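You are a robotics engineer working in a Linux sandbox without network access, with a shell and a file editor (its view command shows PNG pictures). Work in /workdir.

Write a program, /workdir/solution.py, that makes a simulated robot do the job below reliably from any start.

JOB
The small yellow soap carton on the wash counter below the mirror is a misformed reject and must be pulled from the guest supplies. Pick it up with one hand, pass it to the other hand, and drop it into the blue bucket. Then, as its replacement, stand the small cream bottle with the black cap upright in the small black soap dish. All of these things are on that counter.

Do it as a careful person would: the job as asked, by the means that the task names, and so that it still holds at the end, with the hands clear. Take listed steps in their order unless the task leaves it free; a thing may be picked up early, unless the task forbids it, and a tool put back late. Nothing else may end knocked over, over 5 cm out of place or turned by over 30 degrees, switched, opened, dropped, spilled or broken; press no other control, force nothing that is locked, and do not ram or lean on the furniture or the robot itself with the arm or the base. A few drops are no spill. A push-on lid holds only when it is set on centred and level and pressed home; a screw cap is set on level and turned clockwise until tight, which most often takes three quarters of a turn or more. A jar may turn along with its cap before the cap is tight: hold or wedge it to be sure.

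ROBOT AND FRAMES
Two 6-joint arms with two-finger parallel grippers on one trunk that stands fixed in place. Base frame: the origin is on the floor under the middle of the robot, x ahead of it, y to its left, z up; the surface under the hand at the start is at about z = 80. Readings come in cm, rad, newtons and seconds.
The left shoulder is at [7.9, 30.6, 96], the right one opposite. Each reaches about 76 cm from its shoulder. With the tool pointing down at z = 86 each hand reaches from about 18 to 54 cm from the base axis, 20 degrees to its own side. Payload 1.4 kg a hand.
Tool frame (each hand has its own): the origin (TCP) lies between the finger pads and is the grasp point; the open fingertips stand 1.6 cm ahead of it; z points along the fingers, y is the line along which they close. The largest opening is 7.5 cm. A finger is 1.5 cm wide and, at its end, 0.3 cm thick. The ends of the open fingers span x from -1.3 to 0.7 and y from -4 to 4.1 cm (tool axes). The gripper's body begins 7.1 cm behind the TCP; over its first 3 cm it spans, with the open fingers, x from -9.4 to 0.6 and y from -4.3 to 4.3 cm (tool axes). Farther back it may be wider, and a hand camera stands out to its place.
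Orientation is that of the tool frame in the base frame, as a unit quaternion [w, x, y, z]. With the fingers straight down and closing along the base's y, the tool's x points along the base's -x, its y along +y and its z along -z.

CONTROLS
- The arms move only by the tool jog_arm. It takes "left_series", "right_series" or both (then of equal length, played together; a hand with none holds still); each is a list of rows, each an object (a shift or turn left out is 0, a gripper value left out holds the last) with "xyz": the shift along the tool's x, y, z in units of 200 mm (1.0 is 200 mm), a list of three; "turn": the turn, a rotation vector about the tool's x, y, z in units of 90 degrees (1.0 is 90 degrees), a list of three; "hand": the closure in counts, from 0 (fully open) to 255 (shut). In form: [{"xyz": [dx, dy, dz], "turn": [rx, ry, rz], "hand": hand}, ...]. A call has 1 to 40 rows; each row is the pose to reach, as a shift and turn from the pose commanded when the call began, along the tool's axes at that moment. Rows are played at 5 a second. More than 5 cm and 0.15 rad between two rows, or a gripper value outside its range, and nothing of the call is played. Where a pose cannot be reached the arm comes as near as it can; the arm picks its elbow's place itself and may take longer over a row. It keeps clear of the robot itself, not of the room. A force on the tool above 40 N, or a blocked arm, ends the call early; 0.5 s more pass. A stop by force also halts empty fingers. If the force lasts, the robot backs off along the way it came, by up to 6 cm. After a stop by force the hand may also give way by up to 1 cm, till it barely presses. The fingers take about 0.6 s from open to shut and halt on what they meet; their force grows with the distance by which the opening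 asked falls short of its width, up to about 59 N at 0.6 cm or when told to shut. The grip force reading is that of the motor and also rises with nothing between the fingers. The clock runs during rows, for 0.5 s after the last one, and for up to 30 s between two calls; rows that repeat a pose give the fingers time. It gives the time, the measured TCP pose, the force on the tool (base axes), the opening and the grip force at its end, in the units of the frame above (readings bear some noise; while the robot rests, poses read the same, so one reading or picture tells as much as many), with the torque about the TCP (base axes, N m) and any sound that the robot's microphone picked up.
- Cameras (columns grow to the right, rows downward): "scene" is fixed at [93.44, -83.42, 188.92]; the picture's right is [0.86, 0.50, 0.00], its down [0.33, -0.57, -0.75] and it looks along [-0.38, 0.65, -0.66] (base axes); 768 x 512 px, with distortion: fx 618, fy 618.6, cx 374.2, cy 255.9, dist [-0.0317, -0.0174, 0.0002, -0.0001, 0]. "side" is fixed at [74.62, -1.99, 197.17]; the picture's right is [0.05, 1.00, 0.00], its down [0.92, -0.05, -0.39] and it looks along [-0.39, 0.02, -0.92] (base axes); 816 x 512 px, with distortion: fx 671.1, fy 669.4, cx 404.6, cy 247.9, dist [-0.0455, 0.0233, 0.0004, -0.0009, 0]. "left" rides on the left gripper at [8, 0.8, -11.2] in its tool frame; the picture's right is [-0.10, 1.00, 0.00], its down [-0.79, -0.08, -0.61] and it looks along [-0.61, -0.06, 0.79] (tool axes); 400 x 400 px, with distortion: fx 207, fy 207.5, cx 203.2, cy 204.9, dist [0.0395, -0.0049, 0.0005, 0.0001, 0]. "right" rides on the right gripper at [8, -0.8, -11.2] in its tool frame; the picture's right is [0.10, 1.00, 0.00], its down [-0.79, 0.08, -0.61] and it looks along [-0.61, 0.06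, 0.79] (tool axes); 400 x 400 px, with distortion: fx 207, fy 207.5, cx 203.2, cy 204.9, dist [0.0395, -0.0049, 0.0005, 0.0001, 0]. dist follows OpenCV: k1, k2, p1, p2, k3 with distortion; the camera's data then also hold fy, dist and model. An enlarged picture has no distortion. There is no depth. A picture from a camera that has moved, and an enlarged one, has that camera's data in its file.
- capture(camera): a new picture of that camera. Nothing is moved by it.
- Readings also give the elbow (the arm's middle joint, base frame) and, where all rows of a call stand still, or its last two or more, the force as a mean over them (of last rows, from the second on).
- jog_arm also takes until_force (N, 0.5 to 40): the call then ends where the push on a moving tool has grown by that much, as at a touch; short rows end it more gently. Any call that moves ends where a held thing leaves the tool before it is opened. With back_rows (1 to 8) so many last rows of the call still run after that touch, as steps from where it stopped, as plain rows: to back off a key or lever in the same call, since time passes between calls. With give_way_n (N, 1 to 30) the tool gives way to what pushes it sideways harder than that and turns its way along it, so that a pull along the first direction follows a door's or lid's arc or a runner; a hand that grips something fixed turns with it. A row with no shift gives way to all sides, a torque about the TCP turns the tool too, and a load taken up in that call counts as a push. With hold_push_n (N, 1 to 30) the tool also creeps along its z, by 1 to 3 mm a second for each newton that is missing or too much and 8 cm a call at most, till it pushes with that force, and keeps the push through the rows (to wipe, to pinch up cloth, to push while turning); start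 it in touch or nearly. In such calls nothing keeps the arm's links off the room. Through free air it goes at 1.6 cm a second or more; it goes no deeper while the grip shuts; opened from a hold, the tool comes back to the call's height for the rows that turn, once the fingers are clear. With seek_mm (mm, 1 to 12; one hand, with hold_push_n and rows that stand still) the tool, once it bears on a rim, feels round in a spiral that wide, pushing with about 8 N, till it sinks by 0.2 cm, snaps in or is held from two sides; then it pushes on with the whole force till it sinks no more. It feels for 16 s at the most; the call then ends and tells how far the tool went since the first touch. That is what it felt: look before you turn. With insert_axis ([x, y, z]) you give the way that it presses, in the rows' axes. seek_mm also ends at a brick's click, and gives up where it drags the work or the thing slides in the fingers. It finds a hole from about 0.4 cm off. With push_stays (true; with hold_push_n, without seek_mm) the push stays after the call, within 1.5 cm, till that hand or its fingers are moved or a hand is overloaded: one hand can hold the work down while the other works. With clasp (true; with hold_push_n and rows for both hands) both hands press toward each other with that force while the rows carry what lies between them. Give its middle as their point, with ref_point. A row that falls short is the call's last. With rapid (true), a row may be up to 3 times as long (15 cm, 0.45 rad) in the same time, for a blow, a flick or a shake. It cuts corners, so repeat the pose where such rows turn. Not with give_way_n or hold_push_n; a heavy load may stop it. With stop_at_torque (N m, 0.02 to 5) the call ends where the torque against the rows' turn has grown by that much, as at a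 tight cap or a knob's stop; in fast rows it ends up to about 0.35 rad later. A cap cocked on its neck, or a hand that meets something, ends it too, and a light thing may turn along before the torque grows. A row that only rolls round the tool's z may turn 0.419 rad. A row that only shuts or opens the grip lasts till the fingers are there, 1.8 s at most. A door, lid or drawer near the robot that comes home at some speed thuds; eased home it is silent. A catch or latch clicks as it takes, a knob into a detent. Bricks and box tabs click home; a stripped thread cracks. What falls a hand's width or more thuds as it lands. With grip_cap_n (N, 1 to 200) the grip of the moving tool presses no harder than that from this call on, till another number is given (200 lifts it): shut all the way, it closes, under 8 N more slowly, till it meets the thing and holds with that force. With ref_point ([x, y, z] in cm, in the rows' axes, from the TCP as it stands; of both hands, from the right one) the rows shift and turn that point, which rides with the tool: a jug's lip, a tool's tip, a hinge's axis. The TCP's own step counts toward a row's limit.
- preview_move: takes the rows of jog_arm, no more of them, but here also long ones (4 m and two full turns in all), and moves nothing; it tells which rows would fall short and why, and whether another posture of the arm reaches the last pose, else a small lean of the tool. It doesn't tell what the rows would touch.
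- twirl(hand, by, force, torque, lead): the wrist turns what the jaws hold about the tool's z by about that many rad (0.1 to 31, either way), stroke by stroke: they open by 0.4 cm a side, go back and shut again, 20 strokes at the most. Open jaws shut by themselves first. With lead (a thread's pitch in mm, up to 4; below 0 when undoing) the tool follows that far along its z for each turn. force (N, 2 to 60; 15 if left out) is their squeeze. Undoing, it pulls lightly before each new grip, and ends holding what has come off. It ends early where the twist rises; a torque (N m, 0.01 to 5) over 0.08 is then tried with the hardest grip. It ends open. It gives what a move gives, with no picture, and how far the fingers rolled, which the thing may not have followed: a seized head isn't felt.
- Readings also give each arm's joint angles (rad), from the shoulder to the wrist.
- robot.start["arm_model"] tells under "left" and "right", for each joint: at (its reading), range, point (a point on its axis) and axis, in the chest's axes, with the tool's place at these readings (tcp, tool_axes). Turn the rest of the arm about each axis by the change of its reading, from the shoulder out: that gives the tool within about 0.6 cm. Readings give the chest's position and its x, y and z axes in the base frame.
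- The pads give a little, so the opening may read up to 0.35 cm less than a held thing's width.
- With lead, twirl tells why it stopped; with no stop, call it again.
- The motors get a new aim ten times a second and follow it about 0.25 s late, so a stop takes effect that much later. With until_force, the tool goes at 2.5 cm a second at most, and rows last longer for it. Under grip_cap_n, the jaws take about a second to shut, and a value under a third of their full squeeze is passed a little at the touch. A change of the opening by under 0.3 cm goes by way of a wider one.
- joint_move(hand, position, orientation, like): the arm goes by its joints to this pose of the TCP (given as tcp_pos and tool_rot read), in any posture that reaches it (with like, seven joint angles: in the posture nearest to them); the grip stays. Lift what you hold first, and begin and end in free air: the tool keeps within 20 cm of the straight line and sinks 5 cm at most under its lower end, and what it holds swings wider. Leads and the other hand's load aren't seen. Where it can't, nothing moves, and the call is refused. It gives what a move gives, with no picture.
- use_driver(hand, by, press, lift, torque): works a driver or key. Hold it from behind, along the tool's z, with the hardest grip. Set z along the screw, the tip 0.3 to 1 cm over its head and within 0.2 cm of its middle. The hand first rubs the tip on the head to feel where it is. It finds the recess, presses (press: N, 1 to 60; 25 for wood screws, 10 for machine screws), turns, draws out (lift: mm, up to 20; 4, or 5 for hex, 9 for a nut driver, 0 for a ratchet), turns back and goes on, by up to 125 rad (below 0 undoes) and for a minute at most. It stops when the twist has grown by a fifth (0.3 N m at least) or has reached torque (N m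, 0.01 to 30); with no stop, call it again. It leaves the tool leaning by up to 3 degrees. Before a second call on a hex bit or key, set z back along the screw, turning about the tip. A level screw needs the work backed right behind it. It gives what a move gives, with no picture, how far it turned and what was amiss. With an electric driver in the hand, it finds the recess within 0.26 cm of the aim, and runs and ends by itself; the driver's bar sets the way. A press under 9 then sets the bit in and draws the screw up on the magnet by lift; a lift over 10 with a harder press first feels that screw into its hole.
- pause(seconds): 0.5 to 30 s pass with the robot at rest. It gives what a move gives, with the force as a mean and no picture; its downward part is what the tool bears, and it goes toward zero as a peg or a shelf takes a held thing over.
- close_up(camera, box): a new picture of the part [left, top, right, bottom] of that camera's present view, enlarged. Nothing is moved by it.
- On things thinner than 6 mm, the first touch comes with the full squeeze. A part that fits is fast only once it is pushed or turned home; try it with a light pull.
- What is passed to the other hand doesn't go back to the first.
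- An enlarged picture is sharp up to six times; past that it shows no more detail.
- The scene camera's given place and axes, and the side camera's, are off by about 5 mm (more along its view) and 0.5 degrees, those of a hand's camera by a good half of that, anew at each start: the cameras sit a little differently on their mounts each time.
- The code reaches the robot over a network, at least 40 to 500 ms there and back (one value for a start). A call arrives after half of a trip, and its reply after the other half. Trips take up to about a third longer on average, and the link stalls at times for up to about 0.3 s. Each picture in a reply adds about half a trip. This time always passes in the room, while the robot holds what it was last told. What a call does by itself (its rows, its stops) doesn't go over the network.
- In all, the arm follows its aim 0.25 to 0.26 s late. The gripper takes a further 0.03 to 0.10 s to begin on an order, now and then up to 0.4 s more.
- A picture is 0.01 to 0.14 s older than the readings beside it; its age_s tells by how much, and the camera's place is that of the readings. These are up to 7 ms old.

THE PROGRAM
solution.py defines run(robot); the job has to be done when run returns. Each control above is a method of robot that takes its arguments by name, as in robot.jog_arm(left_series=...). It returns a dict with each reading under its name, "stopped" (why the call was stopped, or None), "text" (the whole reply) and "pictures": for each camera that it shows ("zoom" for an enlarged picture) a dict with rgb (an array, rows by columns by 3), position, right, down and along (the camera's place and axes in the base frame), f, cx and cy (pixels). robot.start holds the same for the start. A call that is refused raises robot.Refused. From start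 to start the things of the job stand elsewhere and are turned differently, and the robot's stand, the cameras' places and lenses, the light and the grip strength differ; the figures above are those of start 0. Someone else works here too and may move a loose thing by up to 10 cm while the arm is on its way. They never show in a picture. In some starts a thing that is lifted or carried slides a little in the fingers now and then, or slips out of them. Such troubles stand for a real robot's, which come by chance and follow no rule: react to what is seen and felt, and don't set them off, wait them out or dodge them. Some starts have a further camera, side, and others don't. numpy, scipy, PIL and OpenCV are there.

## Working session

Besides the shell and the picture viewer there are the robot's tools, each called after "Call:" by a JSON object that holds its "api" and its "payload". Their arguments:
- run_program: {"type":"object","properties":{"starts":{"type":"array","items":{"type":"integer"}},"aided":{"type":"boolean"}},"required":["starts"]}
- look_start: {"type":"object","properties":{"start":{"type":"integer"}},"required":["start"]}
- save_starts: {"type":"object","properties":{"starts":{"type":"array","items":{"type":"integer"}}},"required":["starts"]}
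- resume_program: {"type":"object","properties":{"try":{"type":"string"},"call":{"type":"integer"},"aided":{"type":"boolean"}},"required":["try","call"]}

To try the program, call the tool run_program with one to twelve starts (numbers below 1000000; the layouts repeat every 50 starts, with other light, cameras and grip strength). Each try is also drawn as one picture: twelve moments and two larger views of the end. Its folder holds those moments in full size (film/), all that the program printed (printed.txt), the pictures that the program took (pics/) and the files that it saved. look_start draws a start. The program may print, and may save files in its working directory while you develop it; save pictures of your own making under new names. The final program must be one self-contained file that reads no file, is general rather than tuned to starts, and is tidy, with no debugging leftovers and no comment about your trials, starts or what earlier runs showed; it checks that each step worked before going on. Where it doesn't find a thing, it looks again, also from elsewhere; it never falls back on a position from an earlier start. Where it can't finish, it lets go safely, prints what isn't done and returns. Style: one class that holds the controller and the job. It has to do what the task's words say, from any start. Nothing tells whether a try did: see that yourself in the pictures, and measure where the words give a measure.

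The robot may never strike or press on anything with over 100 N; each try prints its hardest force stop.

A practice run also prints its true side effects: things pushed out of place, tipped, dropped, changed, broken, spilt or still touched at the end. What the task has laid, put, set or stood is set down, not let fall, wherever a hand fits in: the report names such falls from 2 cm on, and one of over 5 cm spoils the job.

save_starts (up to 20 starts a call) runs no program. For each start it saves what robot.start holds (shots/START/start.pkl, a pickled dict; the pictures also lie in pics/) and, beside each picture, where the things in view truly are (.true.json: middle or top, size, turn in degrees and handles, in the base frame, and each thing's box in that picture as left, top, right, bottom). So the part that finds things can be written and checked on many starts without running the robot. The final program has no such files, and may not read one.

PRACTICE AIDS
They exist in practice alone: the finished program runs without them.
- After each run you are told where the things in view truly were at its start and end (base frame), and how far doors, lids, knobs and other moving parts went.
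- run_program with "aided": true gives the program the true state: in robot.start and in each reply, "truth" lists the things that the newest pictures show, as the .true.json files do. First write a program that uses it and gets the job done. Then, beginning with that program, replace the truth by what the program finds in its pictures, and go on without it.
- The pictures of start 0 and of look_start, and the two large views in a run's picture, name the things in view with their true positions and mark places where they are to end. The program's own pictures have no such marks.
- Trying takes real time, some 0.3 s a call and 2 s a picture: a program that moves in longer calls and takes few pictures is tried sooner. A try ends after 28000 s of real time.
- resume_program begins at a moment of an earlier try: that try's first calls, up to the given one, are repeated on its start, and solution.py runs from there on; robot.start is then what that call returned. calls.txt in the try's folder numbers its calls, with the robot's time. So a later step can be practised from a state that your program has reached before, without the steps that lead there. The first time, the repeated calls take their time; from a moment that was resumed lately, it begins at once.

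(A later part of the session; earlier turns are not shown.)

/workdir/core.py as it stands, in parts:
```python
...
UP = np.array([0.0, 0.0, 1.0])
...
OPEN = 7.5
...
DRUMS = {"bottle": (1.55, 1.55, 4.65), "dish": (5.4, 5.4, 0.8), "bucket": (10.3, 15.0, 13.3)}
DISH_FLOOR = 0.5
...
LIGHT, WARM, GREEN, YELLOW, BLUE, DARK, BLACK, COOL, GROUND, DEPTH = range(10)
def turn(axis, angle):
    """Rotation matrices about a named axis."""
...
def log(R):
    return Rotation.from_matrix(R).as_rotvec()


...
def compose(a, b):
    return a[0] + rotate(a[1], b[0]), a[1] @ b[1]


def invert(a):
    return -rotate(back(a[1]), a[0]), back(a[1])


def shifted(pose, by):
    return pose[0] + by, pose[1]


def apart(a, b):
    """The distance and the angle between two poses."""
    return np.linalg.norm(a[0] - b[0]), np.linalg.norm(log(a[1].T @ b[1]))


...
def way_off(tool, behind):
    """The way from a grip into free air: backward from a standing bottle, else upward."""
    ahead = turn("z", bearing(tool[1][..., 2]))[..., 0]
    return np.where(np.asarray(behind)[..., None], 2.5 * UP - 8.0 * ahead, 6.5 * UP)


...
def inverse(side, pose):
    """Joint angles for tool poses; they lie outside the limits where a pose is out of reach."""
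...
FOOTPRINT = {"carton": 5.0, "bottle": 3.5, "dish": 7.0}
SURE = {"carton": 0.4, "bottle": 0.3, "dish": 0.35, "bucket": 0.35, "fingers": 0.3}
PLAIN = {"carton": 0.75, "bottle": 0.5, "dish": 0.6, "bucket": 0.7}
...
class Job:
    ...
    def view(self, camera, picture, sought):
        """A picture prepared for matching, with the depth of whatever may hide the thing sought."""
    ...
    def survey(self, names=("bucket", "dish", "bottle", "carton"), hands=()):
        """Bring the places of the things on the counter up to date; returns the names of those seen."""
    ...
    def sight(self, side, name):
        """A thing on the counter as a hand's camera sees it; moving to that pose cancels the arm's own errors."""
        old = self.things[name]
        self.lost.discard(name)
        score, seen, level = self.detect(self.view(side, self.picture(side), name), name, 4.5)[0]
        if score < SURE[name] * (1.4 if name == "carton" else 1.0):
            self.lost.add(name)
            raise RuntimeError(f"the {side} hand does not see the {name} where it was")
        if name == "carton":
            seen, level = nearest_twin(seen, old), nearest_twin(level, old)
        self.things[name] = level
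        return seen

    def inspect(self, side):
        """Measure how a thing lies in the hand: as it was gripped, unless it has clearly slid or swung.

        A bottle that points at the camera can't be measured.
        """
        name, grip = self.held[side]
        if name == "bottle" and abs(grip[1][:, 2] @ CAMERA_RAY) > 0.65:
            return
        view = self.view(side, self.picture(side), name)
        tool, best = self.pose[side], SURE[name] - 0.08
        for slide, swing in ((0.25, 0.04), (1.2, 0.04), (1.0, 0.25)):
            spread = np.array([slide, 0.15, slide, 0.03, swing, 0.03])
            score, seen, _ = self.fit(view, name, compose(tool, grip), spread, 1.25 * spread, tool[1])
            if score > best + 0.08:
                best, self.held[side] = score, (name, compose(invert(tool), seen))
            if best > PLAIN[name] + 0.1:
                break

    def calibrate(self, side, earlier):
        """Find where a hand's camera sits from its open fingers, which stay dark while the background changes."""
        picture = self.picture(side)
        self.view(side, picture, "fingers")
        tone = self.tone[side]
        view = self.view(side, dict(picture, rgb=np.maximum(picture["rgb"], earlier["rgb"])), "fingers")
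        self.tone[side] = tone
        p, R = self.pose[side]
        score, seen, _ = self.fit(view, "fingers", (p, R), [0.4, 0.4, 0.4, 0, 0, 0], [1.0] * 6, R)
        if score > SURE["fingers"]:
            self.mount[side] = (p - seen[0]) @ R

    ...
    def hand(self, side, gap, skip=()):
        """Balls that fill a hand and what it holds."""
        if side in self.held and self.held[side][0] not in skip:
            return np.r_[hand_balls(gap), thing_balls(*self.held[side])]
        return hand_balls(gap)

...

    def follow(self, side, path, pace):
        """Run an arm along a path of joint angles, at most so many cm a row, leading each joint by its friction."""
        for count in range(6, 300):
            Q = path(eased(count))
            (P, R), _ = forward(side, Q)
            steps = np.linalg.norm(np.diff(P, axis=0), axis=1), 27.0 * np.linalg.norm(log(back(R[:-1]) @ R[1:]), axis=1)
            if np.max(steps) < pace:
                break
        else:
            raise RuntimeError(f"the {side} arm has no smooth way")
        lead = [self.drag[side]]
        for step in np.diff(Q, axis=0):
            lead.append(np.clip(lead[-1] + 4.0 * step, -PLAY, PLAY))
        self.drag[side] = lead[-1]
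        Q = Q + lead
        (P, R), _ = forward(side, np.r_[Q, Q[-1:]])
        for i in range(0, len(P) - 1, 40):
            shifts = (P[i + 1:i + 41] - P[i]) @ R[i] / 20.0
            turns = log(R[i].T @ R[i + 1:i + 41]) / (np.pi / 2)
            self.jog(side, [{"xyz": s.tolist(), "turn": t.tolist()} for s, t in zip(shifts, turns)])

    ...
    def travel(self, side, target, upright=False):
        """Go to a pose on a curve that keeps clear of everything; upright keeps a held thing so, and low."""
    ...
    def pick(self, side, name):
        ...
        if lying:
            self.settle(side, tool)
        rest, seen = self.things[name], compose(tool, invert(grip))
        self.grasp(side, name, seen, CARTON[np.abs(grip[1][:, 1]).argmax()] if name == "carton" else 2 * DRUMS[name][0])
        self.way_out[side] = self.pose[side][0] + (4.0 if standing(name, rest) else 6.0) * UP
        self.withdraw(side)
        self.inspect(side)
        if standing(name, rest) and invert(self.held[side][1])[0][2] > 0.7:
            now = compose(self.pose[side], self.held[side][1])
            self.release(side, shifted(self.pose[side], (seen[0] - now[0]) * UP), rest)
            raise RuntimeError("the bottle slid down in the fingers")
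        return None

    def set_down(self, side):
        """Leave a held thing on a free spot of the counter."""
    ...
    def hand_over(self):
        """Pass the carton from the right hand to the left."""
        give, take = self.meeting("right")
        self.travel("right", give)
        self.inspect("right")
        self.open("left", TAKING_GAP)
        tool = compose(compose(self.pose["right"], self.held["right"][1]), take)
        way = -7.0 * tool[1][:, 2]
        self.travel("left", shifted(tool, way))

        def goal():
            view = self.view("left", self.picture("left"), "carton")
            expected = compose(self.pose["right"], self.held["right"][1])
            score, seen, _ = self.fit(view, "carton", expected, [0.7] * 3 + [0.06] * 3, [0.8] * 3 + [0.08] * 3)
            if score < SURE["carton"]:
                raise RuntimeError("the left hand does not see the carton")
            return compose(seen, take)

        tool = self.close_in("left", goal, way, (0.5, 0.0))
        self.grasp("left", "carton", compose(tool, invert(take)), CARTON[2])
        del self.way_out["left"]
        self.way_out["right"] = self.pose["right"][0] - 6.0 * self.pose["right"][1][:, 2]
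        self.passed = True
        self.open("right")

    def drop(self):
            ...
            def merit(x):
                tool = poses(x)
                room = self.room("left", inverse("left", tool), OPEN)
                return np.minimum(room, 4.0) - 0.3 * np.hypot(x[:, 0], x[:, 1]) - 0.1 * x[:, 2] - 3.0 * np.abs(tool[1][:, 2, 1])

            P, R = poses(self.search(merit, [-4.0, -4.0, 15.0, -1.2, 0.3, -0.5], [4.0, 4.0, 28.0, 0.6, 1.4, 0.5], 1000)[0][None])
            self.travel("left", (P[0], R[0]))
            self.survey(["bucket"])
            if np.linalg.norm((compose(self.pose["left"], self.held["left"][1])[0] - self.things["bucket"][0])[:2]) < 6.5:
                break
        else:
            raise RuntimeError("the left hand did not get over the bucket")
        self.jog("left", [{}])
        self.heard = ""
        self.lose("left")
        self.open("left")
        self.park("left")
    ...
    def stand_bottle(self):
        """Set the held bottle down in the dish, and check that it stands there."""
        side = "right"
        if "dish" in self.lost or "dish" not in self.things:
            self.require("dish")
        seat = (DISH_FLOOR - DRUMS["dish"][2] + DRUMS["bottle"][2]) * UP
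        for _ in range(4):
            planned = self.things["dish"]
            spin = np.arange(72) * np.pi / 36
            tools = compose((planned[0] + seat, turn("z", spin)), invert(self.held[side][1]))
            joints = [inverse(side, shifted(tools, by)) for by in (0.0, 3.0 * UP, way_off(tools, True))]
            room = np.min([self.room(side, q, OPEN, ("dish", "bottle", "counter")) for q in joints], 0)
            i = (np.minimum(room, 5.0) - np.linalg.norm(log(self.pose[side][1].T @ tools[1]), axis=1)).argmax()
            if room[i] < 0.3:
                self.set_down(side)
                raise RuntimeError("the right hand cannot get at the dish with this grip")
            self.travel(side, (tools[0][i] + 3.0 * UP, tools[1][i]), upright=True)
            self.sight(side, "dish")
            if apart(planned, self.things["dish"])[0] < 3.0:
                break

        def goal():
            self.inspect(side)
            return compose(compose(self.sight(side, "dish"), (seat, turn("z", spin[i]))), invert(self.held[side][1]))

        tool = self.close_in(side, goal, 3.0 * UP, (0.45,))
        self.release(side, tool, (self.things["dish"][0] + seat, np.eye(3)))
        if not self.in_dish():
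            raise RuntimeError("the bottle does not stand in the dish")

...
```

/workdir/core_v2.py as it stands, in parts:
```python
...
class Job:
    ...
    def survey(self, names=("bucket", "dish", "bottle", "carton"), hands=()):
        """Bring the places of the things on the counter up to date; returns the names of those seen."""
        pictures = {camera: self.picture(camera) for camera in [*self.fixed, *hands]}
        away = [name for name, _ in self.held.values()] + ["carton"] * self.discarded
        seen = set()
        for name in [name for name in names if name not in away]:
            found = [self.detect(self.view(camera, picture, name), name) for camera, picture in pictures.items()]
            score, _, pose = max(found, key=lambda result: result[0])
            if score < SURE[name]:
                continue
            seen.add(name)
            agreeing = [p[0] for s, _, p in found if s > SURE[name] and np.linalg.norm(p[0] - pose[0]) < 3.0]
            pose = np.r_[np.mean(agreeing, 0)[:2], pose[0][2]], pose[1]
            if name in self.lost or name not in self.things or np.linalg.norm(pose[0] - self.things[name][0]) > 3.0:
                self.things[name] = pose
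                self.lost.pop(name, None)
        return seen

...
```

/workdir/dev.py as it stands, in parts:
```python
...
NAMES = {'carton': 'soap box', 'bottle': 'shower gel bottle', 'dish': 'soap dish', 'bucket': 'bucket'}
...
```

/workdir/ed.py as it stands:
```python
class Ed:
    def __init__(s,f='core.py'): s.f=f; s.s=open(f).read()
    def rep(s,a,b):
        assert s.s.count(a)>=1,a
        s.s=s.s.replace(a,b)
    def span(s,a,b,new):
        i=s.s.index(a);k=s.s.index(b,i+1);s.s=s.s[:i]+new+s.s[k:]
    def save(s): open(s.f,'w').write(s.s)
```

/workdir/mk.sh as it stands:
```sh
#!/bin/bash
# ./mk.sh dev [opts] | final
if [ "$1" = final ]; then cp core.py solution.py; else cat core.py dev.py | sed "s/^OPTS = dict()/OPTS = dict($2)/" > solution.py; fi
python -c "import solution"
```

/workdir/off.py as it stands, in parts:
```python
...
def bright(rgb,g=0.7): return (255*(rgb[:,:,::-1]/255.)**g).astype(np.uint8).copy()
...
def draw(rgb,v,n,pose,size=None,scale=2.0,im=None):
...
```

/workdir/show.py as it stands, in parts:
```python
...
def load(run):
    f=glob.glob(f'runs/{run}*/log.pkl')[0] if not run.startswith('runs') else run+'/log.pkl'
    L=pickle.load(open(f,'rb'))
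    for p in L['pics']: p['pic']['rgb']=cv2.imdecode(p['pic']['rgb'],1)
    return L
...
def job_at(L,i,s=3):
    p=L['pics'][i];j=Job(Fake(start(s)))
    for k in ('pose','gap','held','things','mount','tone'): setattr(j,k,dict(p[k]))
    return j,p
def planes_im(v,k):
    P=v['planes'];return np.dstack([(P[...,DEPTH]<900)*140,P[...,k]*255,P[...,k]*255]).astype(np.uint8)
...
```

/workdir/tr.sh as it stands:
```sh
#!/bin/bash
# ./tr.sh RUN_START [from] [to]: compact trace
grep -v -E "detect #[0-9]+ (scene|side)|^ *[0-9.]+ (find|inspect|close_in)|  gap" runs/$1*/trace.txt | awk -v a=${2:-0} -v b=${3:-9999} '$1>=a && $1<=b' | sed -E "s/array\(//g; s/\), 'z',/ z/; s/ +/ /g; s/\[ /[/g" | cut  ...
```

```bash
cd /workdir && python show.py 011_start12 14,15,33,34,35,36,37,38 crop; ./tr.sh 011_start10 17 40; ./tr.sh 011_start11 190 280; ./tr.sh 011_start2 140 165
```

```text
 21.3 detect #12 right carton 0.96 [49.76 -22.7 80.98] err [0.06 0.5 0.18] swing [-1.5 -0.2 0. ]
 21.3 detect #13 right carton 0.96 [49.65 -22.71 80.9 ] err [-0.05 0.49 0.1 ] swing [-0.9 -1. -0. ]
 25.4 move right at [49.76 -24.38 84.87] off [-0.1 0.16 0.06] 0.7 F [1.3 -1.3 1.7]
 25.4 detect #14 right carton 0.68 [52.22 -30.45 80.44] err [-0.08 0.75 -0.36] swing [-1.1 -1.7 0. ]
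 25.4 !! the thing has moved
 25.4 open right 7.5
 28.0 move right at [49.69 -24.55 87.86] off [-0.17 -0.01 -0.52] 1.2 F [1. -0.3 -2.3]
 28.0 pick right carton
 28.0 travel left ([24., 42., 106.] z [0.43, 0. , -0.9 ]))
 28.0 open right 7.5
 28.0 travel right ([52.17, -28.73, 87.94] z [0.02, -0.57, -0.82]))
 195.0 detect #53 right dish 0.63 [62.66 -18.04 80.86] err [0.26 0.16 0.06] swing [-0.4 -0.1 0. ]
 195.0 fit #54 right bottle 0.32 [61.72 -19.39 87.65] err [0.12 -0.09 0.35] swing [0. 0.7 0.6]
 195.0 fit #54 right bottle 0.46 [63.63 -16.43 87.33] err [2.03 2.87 0.03] swing [-0.4 -0.7 -0.8]
 195.0 fit #54 right bottle 0.34 [61.85 -19.14 87.38] err [0.25 0.16 0.08] swing [-8.8 5.2 0.3]
 195.0 grip [-2.75 -0.27 1.84] [70. -120. -30.] true [-0.23 0.12 -0.57] tilt 3
 195.0 detect #55 right dish 0.64 [62.66 -18.06 80.81] err [0.26 0.14 0.01] swing [-0.1 -0.4 0. ]
 199.8 move right at [61. -20.73 85.86] off [0.14 0.04 -0.04] 0.5 F [6.9 0.6 -0.9]
 199.8 fit #56 right bottle 0.43 [62.92 -17.93 86.5 ] err [2.12 2.97 -0. ] swing [-0.6 0.4 0.1]
 199.8 fit #56 right bottle 0.43 [62.73 -18.29 86.44] err [1.93 2.61 -0.06] swing [0.8 -0.2 0.2]
 199.8 fit #56 right bottle 0.43 [62.89 -17.99 86.49] err [2.09 2.91 -0.01] swing [-0.7 0.6 0.2]
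 199.8 grip [-2.86 -0.29 1.92] [70. -120. -30.] true [-0.27 0.09 -0.63] tilt 3
 199.8 detect #57 right dish 0.54 [62.69 -18.17 80.78] err [0.29 0.03 -0.02] swing [0.3 -0.2 0. ]
 199.8 release right ([60.79, -20.97, 84.45] z [0.34, 0.63, -0.7 ])) ([62.69, -18.17, 85.13]), 'z', [0., 0., 1.]))
 204.8 move right at [61.15 -20.9 84.81] off [0.36 0.07 0.86] 1.3 F [0.3 1. 1.2]
 204.8 open right
 210.0 move right at [57.32 -27.97 87.29] off [-0. -0.04 -0.02] 0.7 F [6. -0.9 -0.9]
 210.0 detect #58 right bottle 0.57 [61.83 -20.08 85.22] err [0.73 0.82 0.22] swing [0.6 1.3 0. ]
 210.0 detect #59 right dish 0.59 [62.83 -18.05 80.6 ] err [0.43 0.15 -0.2 ] swing [0.4 -0.3 0. ]
 210.0 !! the bottle does not stand in the dish
 210.0 pick right bottle
 210.0 travel left ([24., 42., 106.] z [0.43, 0. , -0.9 ]))
 210.0 open right 7.5
 210.0 travel right ([54.73, -15.98, 87.22] z [0.59, -0.34, -0.74]))
 221.7 detect #64 right bottle 0.58 [61.8 -21.11 85.2 ] err [0.7 -0.21 0.2 ] swing [1.5 0.1 0. ]
 221.7 detect #65 right bottle 0.59 [61.84 -21.13 85.22] err [0.74 -0.23 0.22] swing [1.5 0.3 0. ]
 221.7 detect #66 right dish 0.61 [62.49 -18.16 80.62] err [0.09 0.04 -0.18] swing [1.2 -0.5 0. ]
 221.7 detect #67 right bottle 0.59 [61.83 -21.13 85.2 ] err [0.73 -0.23 0.2 ] swing [1.5 0.1 0. ]
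 227.8 move right at [58.72 -19.06 85.98] off [0.19 0.09 0.3 ] 0.6 F [-4.5 -1.1 -0.4]
 229.7 move right at [58.45 -19.14 85.4 ] off [-0.08 0.01 -0.28] 0.3 F [3.9 1.5 -1. ]
 231.5 move right at [58.44 -19.26 85.47] off [-0.09 -0.11 -0.21] 0.2 F [2.6 1.3 -1.5]
 231.5 detect #68 right bottle 0.77 [61.65 -21.28 85.25] err [0.55 -0.38 0.25] swing [0.2 -0.4 0. ]
 234.2 move right at [61.22 -20.99 85.19] off [-0.26 0.18 0.42] 0.3 F [-6.9 -1.9 0.2]
 236.0 move right at [61.72 -21.16 84.77] off [0.24 0.01 0. ] 0.3 F [-5.3 -1.3 0.3]
 236.0 detect #69 right bottle 0.60 [61.41 -21.08 85.25] err [0.31 -0.18 0.25] swing [0.9 0.1 0. ]
 238.5 move right at [61.13 -21.01 84.24] off [-0.11 -0.03 -0.52] 0.5 F [7.4 2. -1.2]
 240.3 move right at [61.23 -21.08 84.74] off [-0.01 -0.1 -0.02] 0.4 F [3.7 1. -1. ]
 240.3 detect #70 right bottle 0.67 [61.44 -20.99 85.33] err [0.34 -0.09 0.33] swing [1.1 0.2 0. ]
 240.3 grasp right bottle ([61.44, -21. , 85.33] z [0. , -0.02, 1. ])) 3.1
 247.0 move right at [61.11 -21.07 88.25] off [-0.2 -0.06 -0.69] 0.6 F [-0.3 -0.2 -2.8]
 247.0 fit #71 right bottle 0.43 [61.41 -21.12 88.5 ] err [0.51 -0.12 0.2 ] swing [-0.8 -2.4 0.4]
 247.0 fit #71 right bottle 0.43 [61.42 -21.13 88.5 ] err [0.52 -0.13 0.2 ] swing [-1. -2.5 0.3]
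 247.0 fit #71 right bottle 0.42 [61.41 -21.13 88.5 ] err [0.51 -0.13 0.2 ] swing [-1.1 -2.6 0.3]
 247.0 grip [-0.39 0.11 0.01] [-36. -136. 14.] true [0.13 -0.04 -0.18] tilt 1
 247.0 stand_bottle
 247.0 travel right ([62.16, -18.19, 87.73] z [0.62, -0.18, -0.76]))
 254.2 move right at [62.17 -18.13 87.85] off [0.01 0.06 0.12] 0.3 F [0.8 0.2 1.8]
 254.2 detect #72 right dish 0.73 [62.48 -17.99 80.81] err [0.08 0.21 0.01] swing [0.5 0.2 0. ]
 254.2 fit #73 right bottle 0.39 [62.51 -18.12 88.09] err [0.51 0.18 0.09] swing [-0.3 -0.5 -0.1]
 254.2 fit #73 right bottle 0.39 [62.53 -18.13 88.09] err [0.53 0.17 0.09] swing [-0.3 -0.5 -0.2]
 254.2 fit #73 right bottle 0.36 [62.57 -18.14 88.11] err [0.57 0.16 0.11] swing [-0.7 -1.7 -0.1]
 254.2 grip [-0.4 0.09 0.03] [-36. -136. 14.] true [-0. -0.21 -0.19] tilt 2
 254.2 detect #74 right dish 0.73 [62.49 -18. 80.82] err [0.09 0.2 0.02] swing [0.6 0.3 0. ]
 258.8 move right at [62.12 -18.07 86.18] off [-0.01 -0.1 -0.11] 0.3 F [-0.1 -0.9 1.6]
 258.8 fit #75 right bottle 0.37 [62.59 -18.14 86.38] err [0.59 -0.04 0.08] swing [0.4 0. 0.3]
 258.8 fit #75 right bottle 0.37 [62.59 -18.15 86.38] err [0.59 -0.05 0.08] swing [0.4 -0.1 0.3]
 258.8 fit #75 right bottle 0.37 [62.6 -18.15 86.38] err [0.6 -0.05 0.08] swing [0.2 -0. 0.2]
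 258.8 grip [-0.49 0.05 0.14] [-37. -136. 14.] true [0.01 -0.06 -0.16] tilt 3
 258.8 detect #76 right dish 0.74 [62.27 -18.22 80.78] err [-0.13 -0.02 -0.02] swing [0.9 -0. 0. ]
 258.8 release right ([61.81, -18.13, 84.93] z [0.61, -0.17, -0.77])) ([62.27, -18.22, 85.13]), 'z', [0., 0., 1.]))
 262.8 move right at [62.23 -18.03 84.93] off [0.42 0.1 0.5 ] 0.8 F [5.2 1.4 1.7]
 262.8 open right
 268.5 move right at [54.32 -15.87 86.8 ] off [-0.2 0.02 -0.63] 0.9 F [4.7 1.5 -0.6]
 268.5 detect #77 right bottle 0.63 [62.76 -18.02 85.27] err [0.86 -0.02 0.27] swing [1.4 0.2 0. ]
 268.5 detect #78 right dish 0.62 [62.51 -18.18 80.72] err [0.11 0.02 -0.08] swing [0.9 -0.4 0. ]
 268.5 travel right ([32., -32., 106.] z [0.41, 0.15, -0.9 ]))
 275.4 travel left ([24., 42., 106.] z [0.43, 0. , -0.9 ]))
 275.4 travel right ([32., -32., 106.] z [0.41, 0.15, -0.9 ]))
 275.4 travel left ([24., 42., 106.] z [0.43, 0. , -0.9 ]))
 141.4 move right at [58.18 0.49 86.55] off [0.13 0.35 1.04] 1.2 F [-5.6 -2. -0.3]
 143.3 move right at [57.84 -0.05 84.77] off [-0.21 -0.19 -0.74] 0.8 F [-2.5 -1.2 0.1]
 145.2 move right at [58.08 0.29 85.91] off [0.03 0.15 0.4 ] 0.4 F [-7.8 -3.3 0.1]
 145.2 detect #41 right bottle 0.68 [58.04 0.86 85.76] err [-0.46 1.26 1.26] swing [-0.2 -1.6 0. ]
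 145.2 grasp right bottle ([58.04, 0.86, 85.76] z [-0.03, 0. , 1. ])) 3.1
 151.8 move right at [57.99 0.13 89.46] off [-0.15 -0.15 -0.38] 0.4 F [-3.3 -0.9 -2. ]
 151.8 fit #42 right bottle 0.61 [58.14 0.83 89.44] err [-0.26 1.23 1.34] swing [1.7 -1.1 -0.3]
 151.8 grip [-0.51 0.1 0.49] [82. -117. -32.] true [1.22 -0.5 0.75] tilt 0
 151.8 stand_bottle
 151.8 travel right ([61.34, -31.01, 88.18] z [0.42, 0.52, -0.75]))
 161.5 detect #43 right dish 0.73 [61.12 -35.01 81.35] err [0.02 -0.01 0.55] swing [-3. -3.9 0. ]
 161.5 travel right ([60.69, -35.57, 88.72] z [0.46, 0.48, -0.75]))
```

View /workdir/v/m1.png

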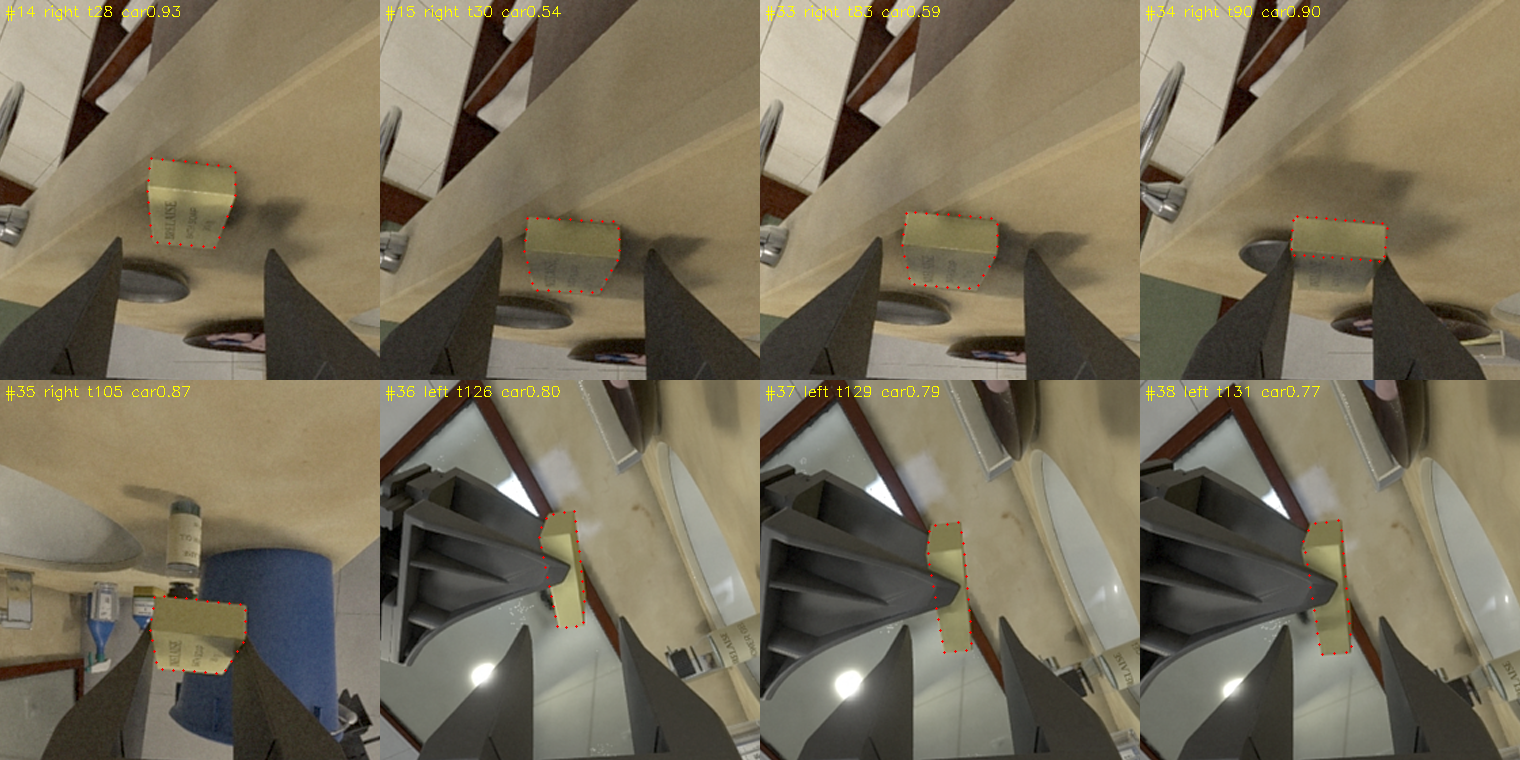

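```bash
cd /workdir && cat > t_a.py <<'E'
from show import *
L=load('011_start11');L2=load('011_start2');ims=[]
for LL,i in ((L,54),(L,56),(L,73),(L2,42),(L2,43)):
    j,p=job_at(LL,i);v=j.view(p['cam'],p['pic'],'bottle');rgb=p['pic']['rgb']
    im=cv2.resize(bright(rgb),None,fx=2,fy=2,interpolation=cv2.INTER_CUBIC)
    for f in LL['fits']:
        if f['index']==i and f['name']=='bottle': draw(rgb,f['lens'],f['name'],f['pose'],None,2,im)
    b=cv2.resize(planes_im(v,BLACK),None,fx=2,fy=2)
    ims.append(np.vstack([im[0:560,230:540],b[200:560,230:540]]))
cv2.imwrite('v/m1.png',np.hstack(ims))
L=load('011_start12')
for i in (15,34):
    j,p=job_at(L,i);v=j.view(p['cam'],p['pic'],'carton')
    for y in range(150,225,8): print(i,y,v['planes'][y,196:206,:4].mean(0),v['planes'][y,140:146,:4].mean(0))
E
python t_a.py; ls runs/011_start2/film; grep -E " 1[456][0-9]\.[0-9]" runs/011_start2/calls.txt | cut -c1-150 | tail -12
```

```text
15 150 [-0.16 -0.09  0.    0.  ] [-0.03 -0.21 -0.    0.  ]
15 158 [-0.5   0.03  0.02  0.06] [-0.07 -0.18  0.01  0.  ]
15 166 [-0.42  0.06  0.1   1.  ] [-0.22 -0.09 -0.01  0.  ]
15 174 [-0.29  0.05  0.08  1.  ] [-0.29 -0.11 -0.01  0.  ]
15 182 [-0.28  0.07  0.08  1.  ] [-1.02 -0.29 -0.02  0.  ]
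15 190 [-0.39 -0.16  0.03  0.46] [-1.15 -0.25  0.03  0.  ]
15 198 [-0.46 -0.26  0.01  0.26] [-1.26 -0.11  0.01  0.  ]
15 206 [-0.38 -0.26  0.02  0.26] [-1.27 -0.09 -0.    0.  ]
15 214 [-0.1  -0.14  0.04  0.38] [-1.2  -0.08  0.02  0.  ]
15 222 [-0.22 -0.09 -0.01  0.  ] [-1.11 -0.16 -0.02  0.  ]
34 150 [-0.35 -0.09 -0.    0.  ] [-0.13 -0.03  0.    0.  ]
34 158 [-0.31 -0.09 -0.    0.  ] [-0.07 -0.09  0.01  0.  ]
34 166 [-0.16  0.01  0.08  1.  ] [-0.18 -0.06 -0.    0.  ]
34 174 [-0.22  0.01  0.08  1.  ] [-0.47 -0.06  0.    0.  ]
34 182 [-0.26  0.01  0.09  1.  ] [-0.84 -0.41  0.    0.  ]
34 190 [-0.46 -0.24  0.03  0.17] [-1.   -0.37 -0.    0.  ]
34 198 [-0.58 -0.33 -0.01  0.06] [-0.21 -0.11  0.02  0.03]
34 206 [-0.32 -0.25  0.02  0.06] [ 0.08 -0.02 -0.    0.  ]
34 214 [-0.   -0.15  0.02  0.04] [-0.81 -0.18 -0.    0.  ]
34 222 [ 0.03 -0.07 -0.    0.  ] [-1.07 -0.39 -0.03  0.  ]
00_0s.png
01_12s.png
02_29s.png
03_47s.png
04_64s.png
05_77s.png
06_103s.png
07_116s.png
08_132s.png
09_150s.png
10_172s.png
11_188s.png
78 145.2 s jog_arm
79 145.3 s close_up
80 149.5 s jog_arm
81 151.8 s jog_arm
82 151.9 s close_up
83 161.5 s jog_arm
84 161.6 s close_up
85 165.5 s jog_arm
86 167.4 s jog_arm
87 167.5 s close_up
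88 168.0 s close_up
89 169.8 s close_up
```

View /workdir/v/m1.png

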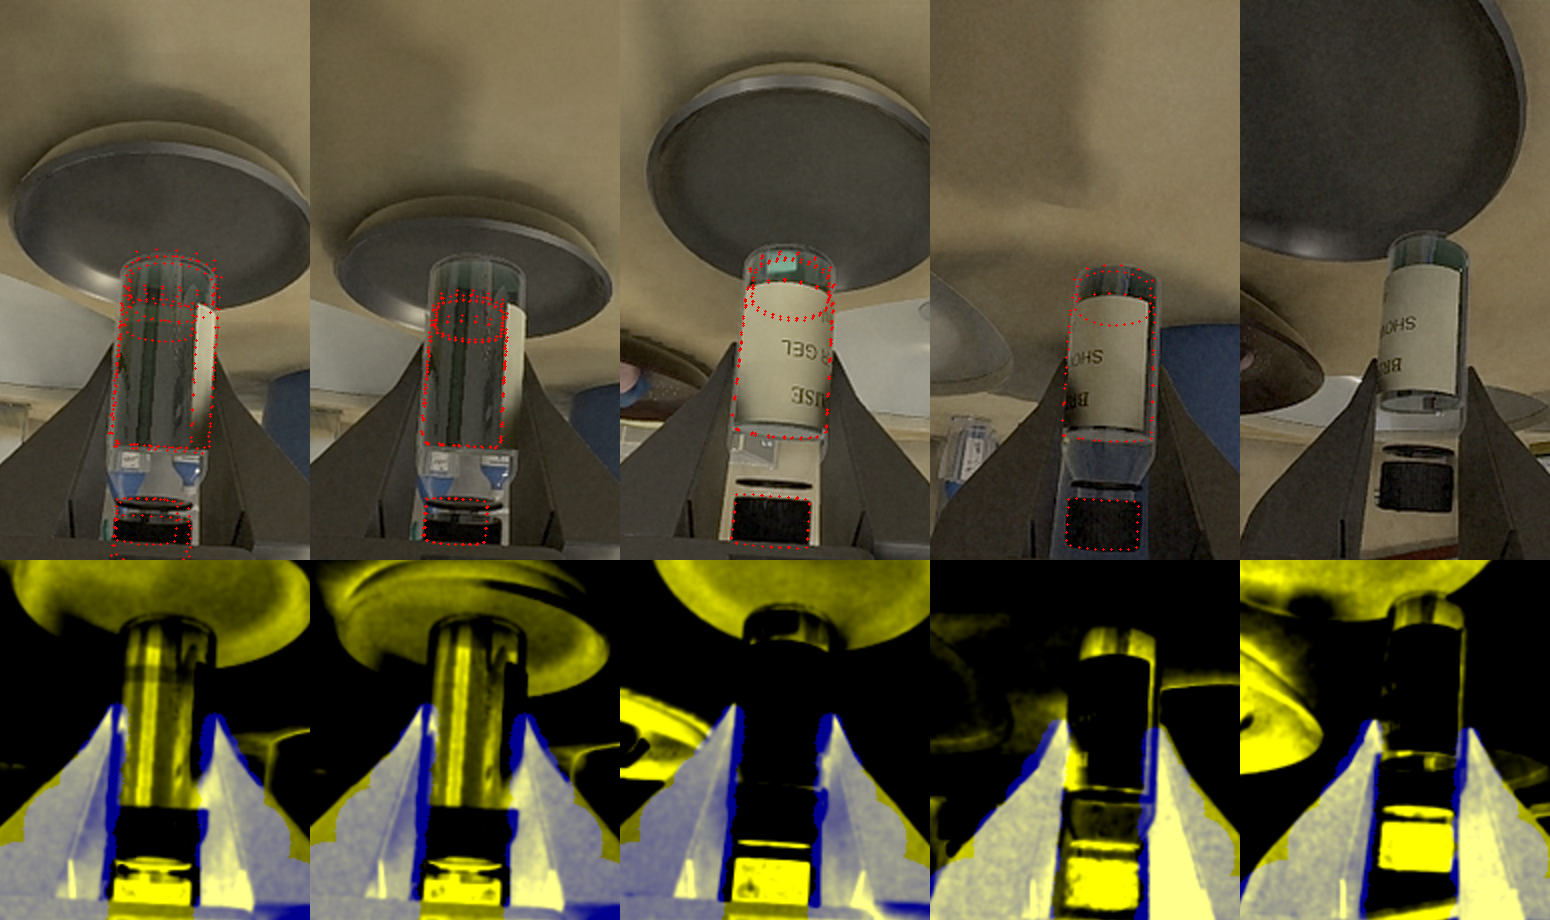

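```bash
cd /workdir && ./tr.sh 011_start2 161 190; python - <<'E'
from show import *
L=load('011_start2')
for i in (42,43,45,47):
    p=L['pics'][i];print(i,p['t'],p['pose']['right'][0],[(t['name'],t.get('centre'),t.get('tilt')) for t in p['truth'] if t['name'] in ('soap dish','shower gel bottle','bottle cap') and 'centre' in t])
E
grep -h -E "  grip" runs/011_start*/trace.txt | cut -c1-110
```

```text
 161.5 detect #43 right dish 0.73 [61.12 -35.01 81.35] err [0.02 -0.01 0.55] swing [-3. -3.9 0. ]
 161.5 travel right ([60.69, -35.57, 88.72] z [0.46, 0.48, -0.75]))
 167.4 move right at [60.79 -35.58 88.9 ] off [0.1 -0.01 0.18] 0.6 F [4.1 -1.6 -1.9]
 167.4 detect #44 right dish 0.72 [61.18 -35.08 81.64] err [0.08 -0.08 0.84] swing [-1.7 -3.5 0. ]
 167.4 fit #45 right bottle 0.45 [61.19 -35.1 87.74] err [0.29 -0. 1.04] swing [2.6 -3. -0.3]
 167.4 fit #45 right bottle 0.45 [61.21 -35.08 87.73] err [0.31 0.02 1.03] swing [2.4 -2.9 -0.3]
 167.4 fit #45 right bottle 0.44 [61.15 -35.12 87.74] err [0.25 -0.02 1.04] swing [3. -3.1 -0.1]
 167.4 grip [0.25 0.04 1.33] [85. -120. -30.] true [1.15 0.24 1.93] tilt 4
 167.4 detect #46 right dish 0.71 [61.16 -35.09 81.65] err [0.06 -0.09 0.85] swing [-1.7 -3.5 0. ]
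 172.0 move right at [60.89 -35.66 88.51] off [0.02 -0.03 -0.05] 0.5 F [0.4 0. -2.1]
 172.0 fit #47 right bottle 0.47 [61.41 -35.18 87.33] err [0.41 0.12 1.03] swing [-0.1 -0.2 -0.2]
 172.0 fit #47 right bottle 0.47 [61.41 -35.18 87.33] err [0.41 0.12 1.03] swing [-0.1 -0.2 -0.2]
 172.0 fit #47 right bottle 0.47 [61.4 -35.18 87.33] err [0.4 0.12 1.03] swing [-0. -0.2 -0.1]
 172.0 grip [0.21 0.02 1.36] [85. -120. -30.] true [1.14 0.28 1.91] tilt 3
 172.0 detect #48 right dish 0.71 [61.18 -35.01 81.65] err [0.08 -0.01 0.85] swing [-1.9 -3.4 0. ]
 172.0 release right ([60.82, -35.57, 87.19] z [0.46, 0.42, -0.78])) ([61.18, -35.01, 86. ]), 'z', [0., 0., 1.]))
 176.1 move right at [60.95 -35.54 87.23] off [0.13 0.03 0.54] 0.8 F [-1.1 0.3 1.2]
 176.1 open right
 181.2 move right at [54.93 -41.02 89.52] off [-0.14 -0.06 -0.21] 0.6 F [3.5 -1. -1. ]
 181.2 detect #49 right bottle 0.68 [61.85 -34.9 85.91] err [0.95 0.6 0.91] swing [-3.8 -3. 0. ]
 181.2 detect #50 right dish 0.61 [60.97 -35.55 81.63] err [-0.13 -0.55 0.83] swing [-1.8 -3.6 0. ]
 181.2 travel right ([32., -32., 106.] z [0.41, 0.15, -0.9 ]))
 188.2 travel left ([24., 42., 106.] z [0.43, 0. , -0.9 ]))
 188.2 travel right ([32., -32., 106.] z [0.41, 0.15, -0.9 ]))
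 188.2 travel left ([24., 42., 106.] z [0.43, 0. , -0.9 ]))
42 151.8 [57.99  0.13 89.46] [('shower gel bottle', [58.4, -0.4, 88.1], 0), ('bottle cap', [58.4, -0.4, 92.2], 0), ('soap dish', [61.4, -30.5, 80.8], 0)]
43 161.5 [ 61.43 -30.6   88.26] [('shower gel bottle', [61.5, -29.9, 86.1], 5), ('bottle cap', [61.7, -30.2, 90.2], 5), ('soap dish', [61.1, -35.0, 80.8], 0)]
45 167.4 [ 60.79 -35.58  88.9 ] [('shower gel bottle', [60.9, -35.1, 86.7], 4), ('bottle cap', [61.1, -35.2, 90.8], 4), ('soap dish', [61.1, -35.0, 80.8], 0)]
47 172.0 [ 60.89 -35.66  88.51] [('shower gel bottle', [61.0, -35.3, 86.3], 3), ('bottle cap', [61.1, -35.2, 90.4], 3), ('soap dish', [61.1, -35.0, 80.8], 0)]
  34.3   grip [0.1  0.05 1.44] [-96. -95.  47.] true [ 0.69 -0.55  1.53] tilt 2
  44.8   grip [-0.11  0.07  1.18] [-97. -99.  41.] true [ 0.31 -0.21  1.44] tilt 18
  84.5   grip [ 0.52 -0.15  0.28] [ 80.  46. -47.] true [ 0.09  0.84 -0.34] tilt 18
 147.7   grip [-0.36  0.09  0.09] [   7. -139.   -3.] true [ 0.7  -0.3   0.37] tilt 1
 158.3   grip [-0.24  0.11 -0.  ] [   6. -138.   -3.] true [0.59 0.17 0.16] tilt 2
 161.8   grip [-0.24  0.16 -0.01] [   5. -138.   -3.] true [0.55 0.25 0.11] tilt 1
  58.0   grip [-0.28 -0.07  1.53] [-172.    3.   52.] true [ 0.18 -0.02  1.11] tilt 1
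  74.4   grip [-0.28  0.1   1.48] [-169.    2.   54.] true [0.26 0.02 1.28] tilt 34
 114.9   grip [ 1.51 -0.17  1.46] [ 89. -21.  23.] true [ 1.37 -0.91  0.39] tilt 36
 170.4   grip [-0.61  0.12 -0.26] [  51. -113.  -31.] true [ 0.41 -0.13 -0.16] tilt 1
 180.8   grip [-0.57  0.11 -0.32] [  51. -113.  -31.] true [ 0.04  0.18 -0.07] tilt 2
 187.9   grip [-0.42  0.11 -0.35] [  52. -114.  -31.] true [0.05 0.16 0.  ] tilt 2
  68.9   grip [-0.64 -0.    1.67] [-171.   -1.   54.] true [-0.71 -0.14  1.65] tilt 1
  80.0   grip [-0.72 -0.19  2.04] [-168.   -1.   61.] true [-0.71  0.09  1.83] tilt 18
 128.5   grip [ 1.4  -0.09  0.78] [ 89. -13.  14.] true [1.07 0.69 0.74] tilt 18
 186.3   grip [-0.67  0.02 -0.61] [  69. -120.  -29.] true [-0.14 -0.07 -0.7 ] tilt 0
 195.0   grip [-2.75 -0.27  1.84] [  70. -120.  -30.] true [-0.23  0.12 -0.57] tilt 3
 199.8   grip [-2.86 -0.29  1.92] [  70. -120.  -30.] true [-0.27  0.09 -0.63] tilt 3
 247.0   grip [-0.39  0.11  0.01] [ -36. -136.   14.] true [ 0.13 -0.04 -0.18] tilt 1
 254.2   grip [-0.4   0.09  0.03] [ -36. -136.   14.] true [-0.   -0.21 -0.19] tilt 2
 258.8   grip [-0.49  0.05  0.14] [ -37. -136.   14.] true [ 0.01 -0.06 -0.16] tilt 3
  90.0   grip [-0.07  0.18  2.51] [-158.   -0.   85.] true [-0.89 -0.52  2.61] tilt 1
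 104.6   grip [-0.6  -0.02  1.64] [171.  -0. -52.] true [-0.61  0.08  2.24] tilt 23
 152.7   grip [ 1.59 -0.22  0.19] [89.  1. -1.] true [2.21 1.12 0.22] tilt 24
 220.3   grip [-0.5   0.06 -0.26] [  88. -115.  -32.] true [ 0.75 -0.05  0.09] tilt 1
 230.9   grip [-0.46 -0.01 -0.27] [  88. -117.  -31.] true [-0.71  0.23  0.45] tilt 3
 237.8   grip [-0.47  0.02 -0.29] [  89. -117.  -31.] true [-0.52  0.26  0.39] tilt 3
 246.0   grip [-0.57  0.05 -0.21] [  89. -117.  -31.] true [-0.8   0.3   0.46] tilt 2
 252.6   grip [-0.65  0.06 -0.18] [  90. -118.  -30.] true [-0.79  0.18  0.43] tilt 4
  37.5   grip [-0.18 -0.01  1.86] [  -1. -126.   -1.] true [-0.5  -0.02  1.66] tilt 1
  48.7   grip [-0.2   0.04  1.88] [   0. -125.   -0.] true [-0.67  0.02  1.46] tilt 38
  97.7   grip [ 1.51 -0.13 -0.22] [  11. -124.  123.] true [ 2.05  0.02 -1.  ] tilt 38
 154.0   grip [-0.17 -0.01 -0.26] [ -12. -138.    5.] true [ 0.41 -0.13 -0.53] tilt 2
 163.3   grip [-0.07  0.02 -0.3 ] [ -12. -140.    5.] true [ 0.3   0.01 -0.67] tilt 0
 168.6   grip [-0.09  0.03 -0.34] [ -12. -140.    5.] true [ 0.34 -0.04 -0.71] tilt 3
  35.0   grip [-0.16 -0.03  1.97] [   1. -126.    2.] true [ 0.23 -1.32  2.96] tilt 1
  46.9   grip [-0.22  0.09  1.92] [   2. -125.   -1.] true [ 0.34 -0.36  2.03] tilt 22
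  90.4   grip [ 0.46 -0.1   0.83] [  31.  109. -110.] true [ 0.9  -0.43 -0.56] tilt 23
 151.8   grip [-0.51  0.1   0.49] [  82. -117.  -32.] true [ 1.22 -0.5   0.75] tilt 0
 167.4   grip [0.25 0.04 1.33] [  85. -120.  -30.] true [1.15 0.24 1.93] tilt 4
 172.0   grip [0.21 0.02 1.36] [  85. -120.  -30.] true [1.14 0.28 1.91] tilt 3
```

```bash
cd /workdir && export OMP_NUM_THREADS=1 OPENBLAS_NUM_THREADS=1 MALLOC_TRIM_THRESHOLD_=1000000000 MALLOC_MMAP_THRESHOLD_=1000000000 && python - <<'E'
from ed import *
e=Ed()
e.span('        tool, best = self.pose[side], SURE[name] - 0.08','    def calibrate','''        tool, best = self.pose[side], SURE[name] - 0.08
        axes = tool[1] @ turn("y", np.arctan2(grip[1][0, 2], grip[1][2, 2]))
        for slide, swing, enough in ((0.25, 0.04, PLAIN[name] + 0.1), (1.2, 0.04, SURE[name]), (1.0, 0.25, 0.0)):
            spread = np.array([slide if name == "carton" else 0.2, 0.15, slide, 0.03, swing, 0.03])
            score, seen, _ = self.fit(view, name, compose(tool, grip), spread, 1.25 * spread, axes, tool[0])
            if score > best + 0.08:
                best, self.held[side] = score, (name, compose(invert(tool), seen))
            if best > enough:
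                break

''')
e.rep('''        if score < SURE[name] * (1.4 if name == "carton" else 1.0):''','''        if score < SURE[name]:''')
e.rep('SURE = {"carton": 0.4,','SURE = {"carton": 0.43,')
e.span('''        seat = (DISH_FLOOR''','''        def goal():
            self.inspect(side)''','''        seat = (DISH_FLOOR - DRUMS["dish"][2] + DRUMS["bottle"][2]) * UP
        spin = np.arange(72) * np.pi / 36
        hover = np.clip((self.carried(side)[0] - self.things["dish"][0] - seat)[2], 3.5, 5.0) * UP
        for _ in range(6):
            planned = self.things["dish"]
            offset = (self.carried(side)[0] - planned[0]) * [1, 1, 0]
            far = np.linalg.norm(offset) > 12.0
            stop = hover + (9.0 * offset / np.linalg.norm(offset) if far else 0.0)   # short of the rim, to check the grip
            tools = compose((planned[0] + seat, turn("z", spin)), invert(self.held[side][1]))
            joints = [inverse(side, shifted(tools, by)) for by in (stop, hover, 0.0, way_off(tools, True))]
            room = np.min([self.room(side, q, OPEN, ("dish", "bottle", "counter")) for q in joints], 0)
            i = (np.minimum(room, 5.0) - np.linalg.norm(log(self.pose[side][1].T @ tools[1]), axis=1)).argmax()
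            if room[i] < 0.3:
                self.set_down(side)
                raise RuntimeError("the right hand cannot get at the dish with this grip")
            self.travel(side, (tools[0][i] + stop, tools[1][i]), upright=True)
            if far:
                self.survey(["dish"])
                self.inspect(side)
            elif apart(planned, self.sight(side, "dish"))[0] < 3.0:
                break

''')
e.rep('''    def follow(self''','''    def carried(self, side):
        """The pose of the thing in a hand."""
        return compose(self.pose[side], self.held[side][1])

    def follow(self''')
e.rep('compose(self.pose["right"], self.held["right"][1])','self.carried("right")')
e.rep('compose(self.pose["left"], self.held["left"][1])','self.carried("left")')
e.rep('now = compose(self.pose[side], self.held[side][1])','now = self.carried(side)')
e.save()
E
cat > t_ins.py <<'E'
"""offline: replay every logged inspect picture with the present inspect"""
from show import *
import os,re
from multiprocessing import Pool
def one(run):
    L=load('runs/'+run);out=[]
    for i in sorted({f['index'] for f in L['fits'] if f['how']=='fit' and f['name'] in ('bottle','carton')}):
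        j,p=job_at(L,i);side=p['cam']
        if side not in j.held: continue
        n,g=j.held[side]
        if len(sys.argv)>2 and n!=sys.argv[2]: continue
        T=[t for t in p['truth'] or [] if t['name']==NAMES[n] and 'centre' in t]
        j.picture=lambda c:p['pic'];sc=[];f=j.fit
        def fit(*a,**k): r=f(*a,**k);sc.append(r[0]);return r
        j.fit=fit;j.inspect(side);h=j.held[side][1];d=apart(g,h)
        z=(compose(p['pose'][side],h)[0]-T[0]['centre']) if T else np.zeros(3)
        if d[0]>0.35 or d[1]>0.1 or (sc and max(sc)<SURE[n]+.03): out.append(f'{run} #{i} {side} {n} {np.round(sc,2)} moved {d[0]:.1f} {np.degrees(d[1]):.0f}deg err {z.round(1)}')
    return out
if __name__=='__main__':
    runs=sorted(r for r in os.listdir('runs') if any(r.startswith(a) for a in sys.argv[1].split(',')))
    with Pool(2) as pool: print('\n'.join(x for o in pool.map(one,runs,1) for x in o))
E
time python t_ins.py 009,011,010_start11
```

```text
009_start1 #16 right carton [0.87] moved 0.3 8deg err [-0.   0.6  0.5]
009_start2 #37 right bottle [0.11 0.42] moved 3.2 3deg err [-0.1  1.4  1.3]
009_start4 #39 right bottle [0.55 0.51] moved 0.5 1deg err [-0.   0.3  0.8]
009_start5 #23 left carton [0.87] moved 0.4 2deg err [ 0.7 -0.4 -0.5]
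009_start6 #21 left carton [0.95] moved 0.5 1deg err [-1.2 -0.3  2.1]
009_start6 #36 right bottle [0.54 0.61] moved 0.5 2deg err [-0.2  0.7  0.5]
009_start6 #40 right bottle [0.56 0.55] moved 0.3 7deg err [0.1 0.2 0.3]
009_start6 #42 right bottle [0.53 0.53] moved 0.2 7deg err [-0.   0.1  0.3]
009_start6 #44 right bottle [0.54 0.54] moved 0.4 7deg err [0.1 0.3 0.3]
009_start7 #19 right carton [0.87] moved 0.7 3deg err [-0.2  2.   1.3]
009_start7 #28 left carton [0.65 0.88] moved 2.0 2deg err [-1.  -0.3  2.2]
009_start7 #46 right bottle [0.44 0.45] moved 0.6 5deg err [-0.3  1.   1.9]
009_start7 #50 right bottle [0.38 0.26] moved 0.9 3deg err [0.  0.1 1.9]
009_start7 #52 right bottle [0.41 0.28] moved 0.9 3deg err [-0.2  0.4  2.1]
009_start8 #23 left carton [0.7  0.69] moved 1.3 4deg err [ 0.6 -0.9 -0.1]
009_start8 #38 right bottle [0.35 0.36] moved 0.1 6deg err [0.4 0.3 0.7]
009_start8 #42 right bottle [0.36 0.35] moved 0.1 6deg err [0.5 0.2 0.2]
009_start8 #44 right bottle [0.38 0.37] moved 0.2 7deg err [0.5 0.1 0.2]
009_start9 #41 right bottle [0.54 0.54] moved 0.5 3deg err [ 0.5 -0.1 -0.6]
009_start9 #43 right bottle [0.51 0.51] moved 0.4 4deg err [ 0.5 -0.2 -0.6]
010_start11 #22 right bottle [0.72] moved 1.8 3deg err [0.2 0.7 0.5]
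011_start1 #17 right carton [0.86] moved 0.3 7deg err [0.  0.6 0.5]
011_start10 #24 right carton [0.66 0.67] moved 0.5 2deg err [-0.  -0.6 -0.1]
011_start11 #26 right carton [0.72 0.72] moved 0.5 2deg err [-0.1  0.1 -0. ]
011_start11 #27 right carton [0.92] moved 0.4 5deg err [ 0.3  0.1 -0.1]
011_start11 #52 right bottle [0.36 0.35] moved 0.5 2deg err [0.1 0.4 0.3]
011_start11 #71 right bottle [0.41 0.41] moved 0.4 3deg err [ 0.5 -0.1  0.2]
011_start13 #16 right carton [0.93] moved 0.5 9deg err [-0.1 -0.  -0.4]
011_start2 #45 right bottle [0.46 0.44] moved 1.1 4deg err [0.4 0.1 1. ]
real	0m26.827s
user	0m50.040s
sys	0m0.560s
```

```bash
cd /workdir && ./mk.sh dev noside=1
```

```text
(no output)
```

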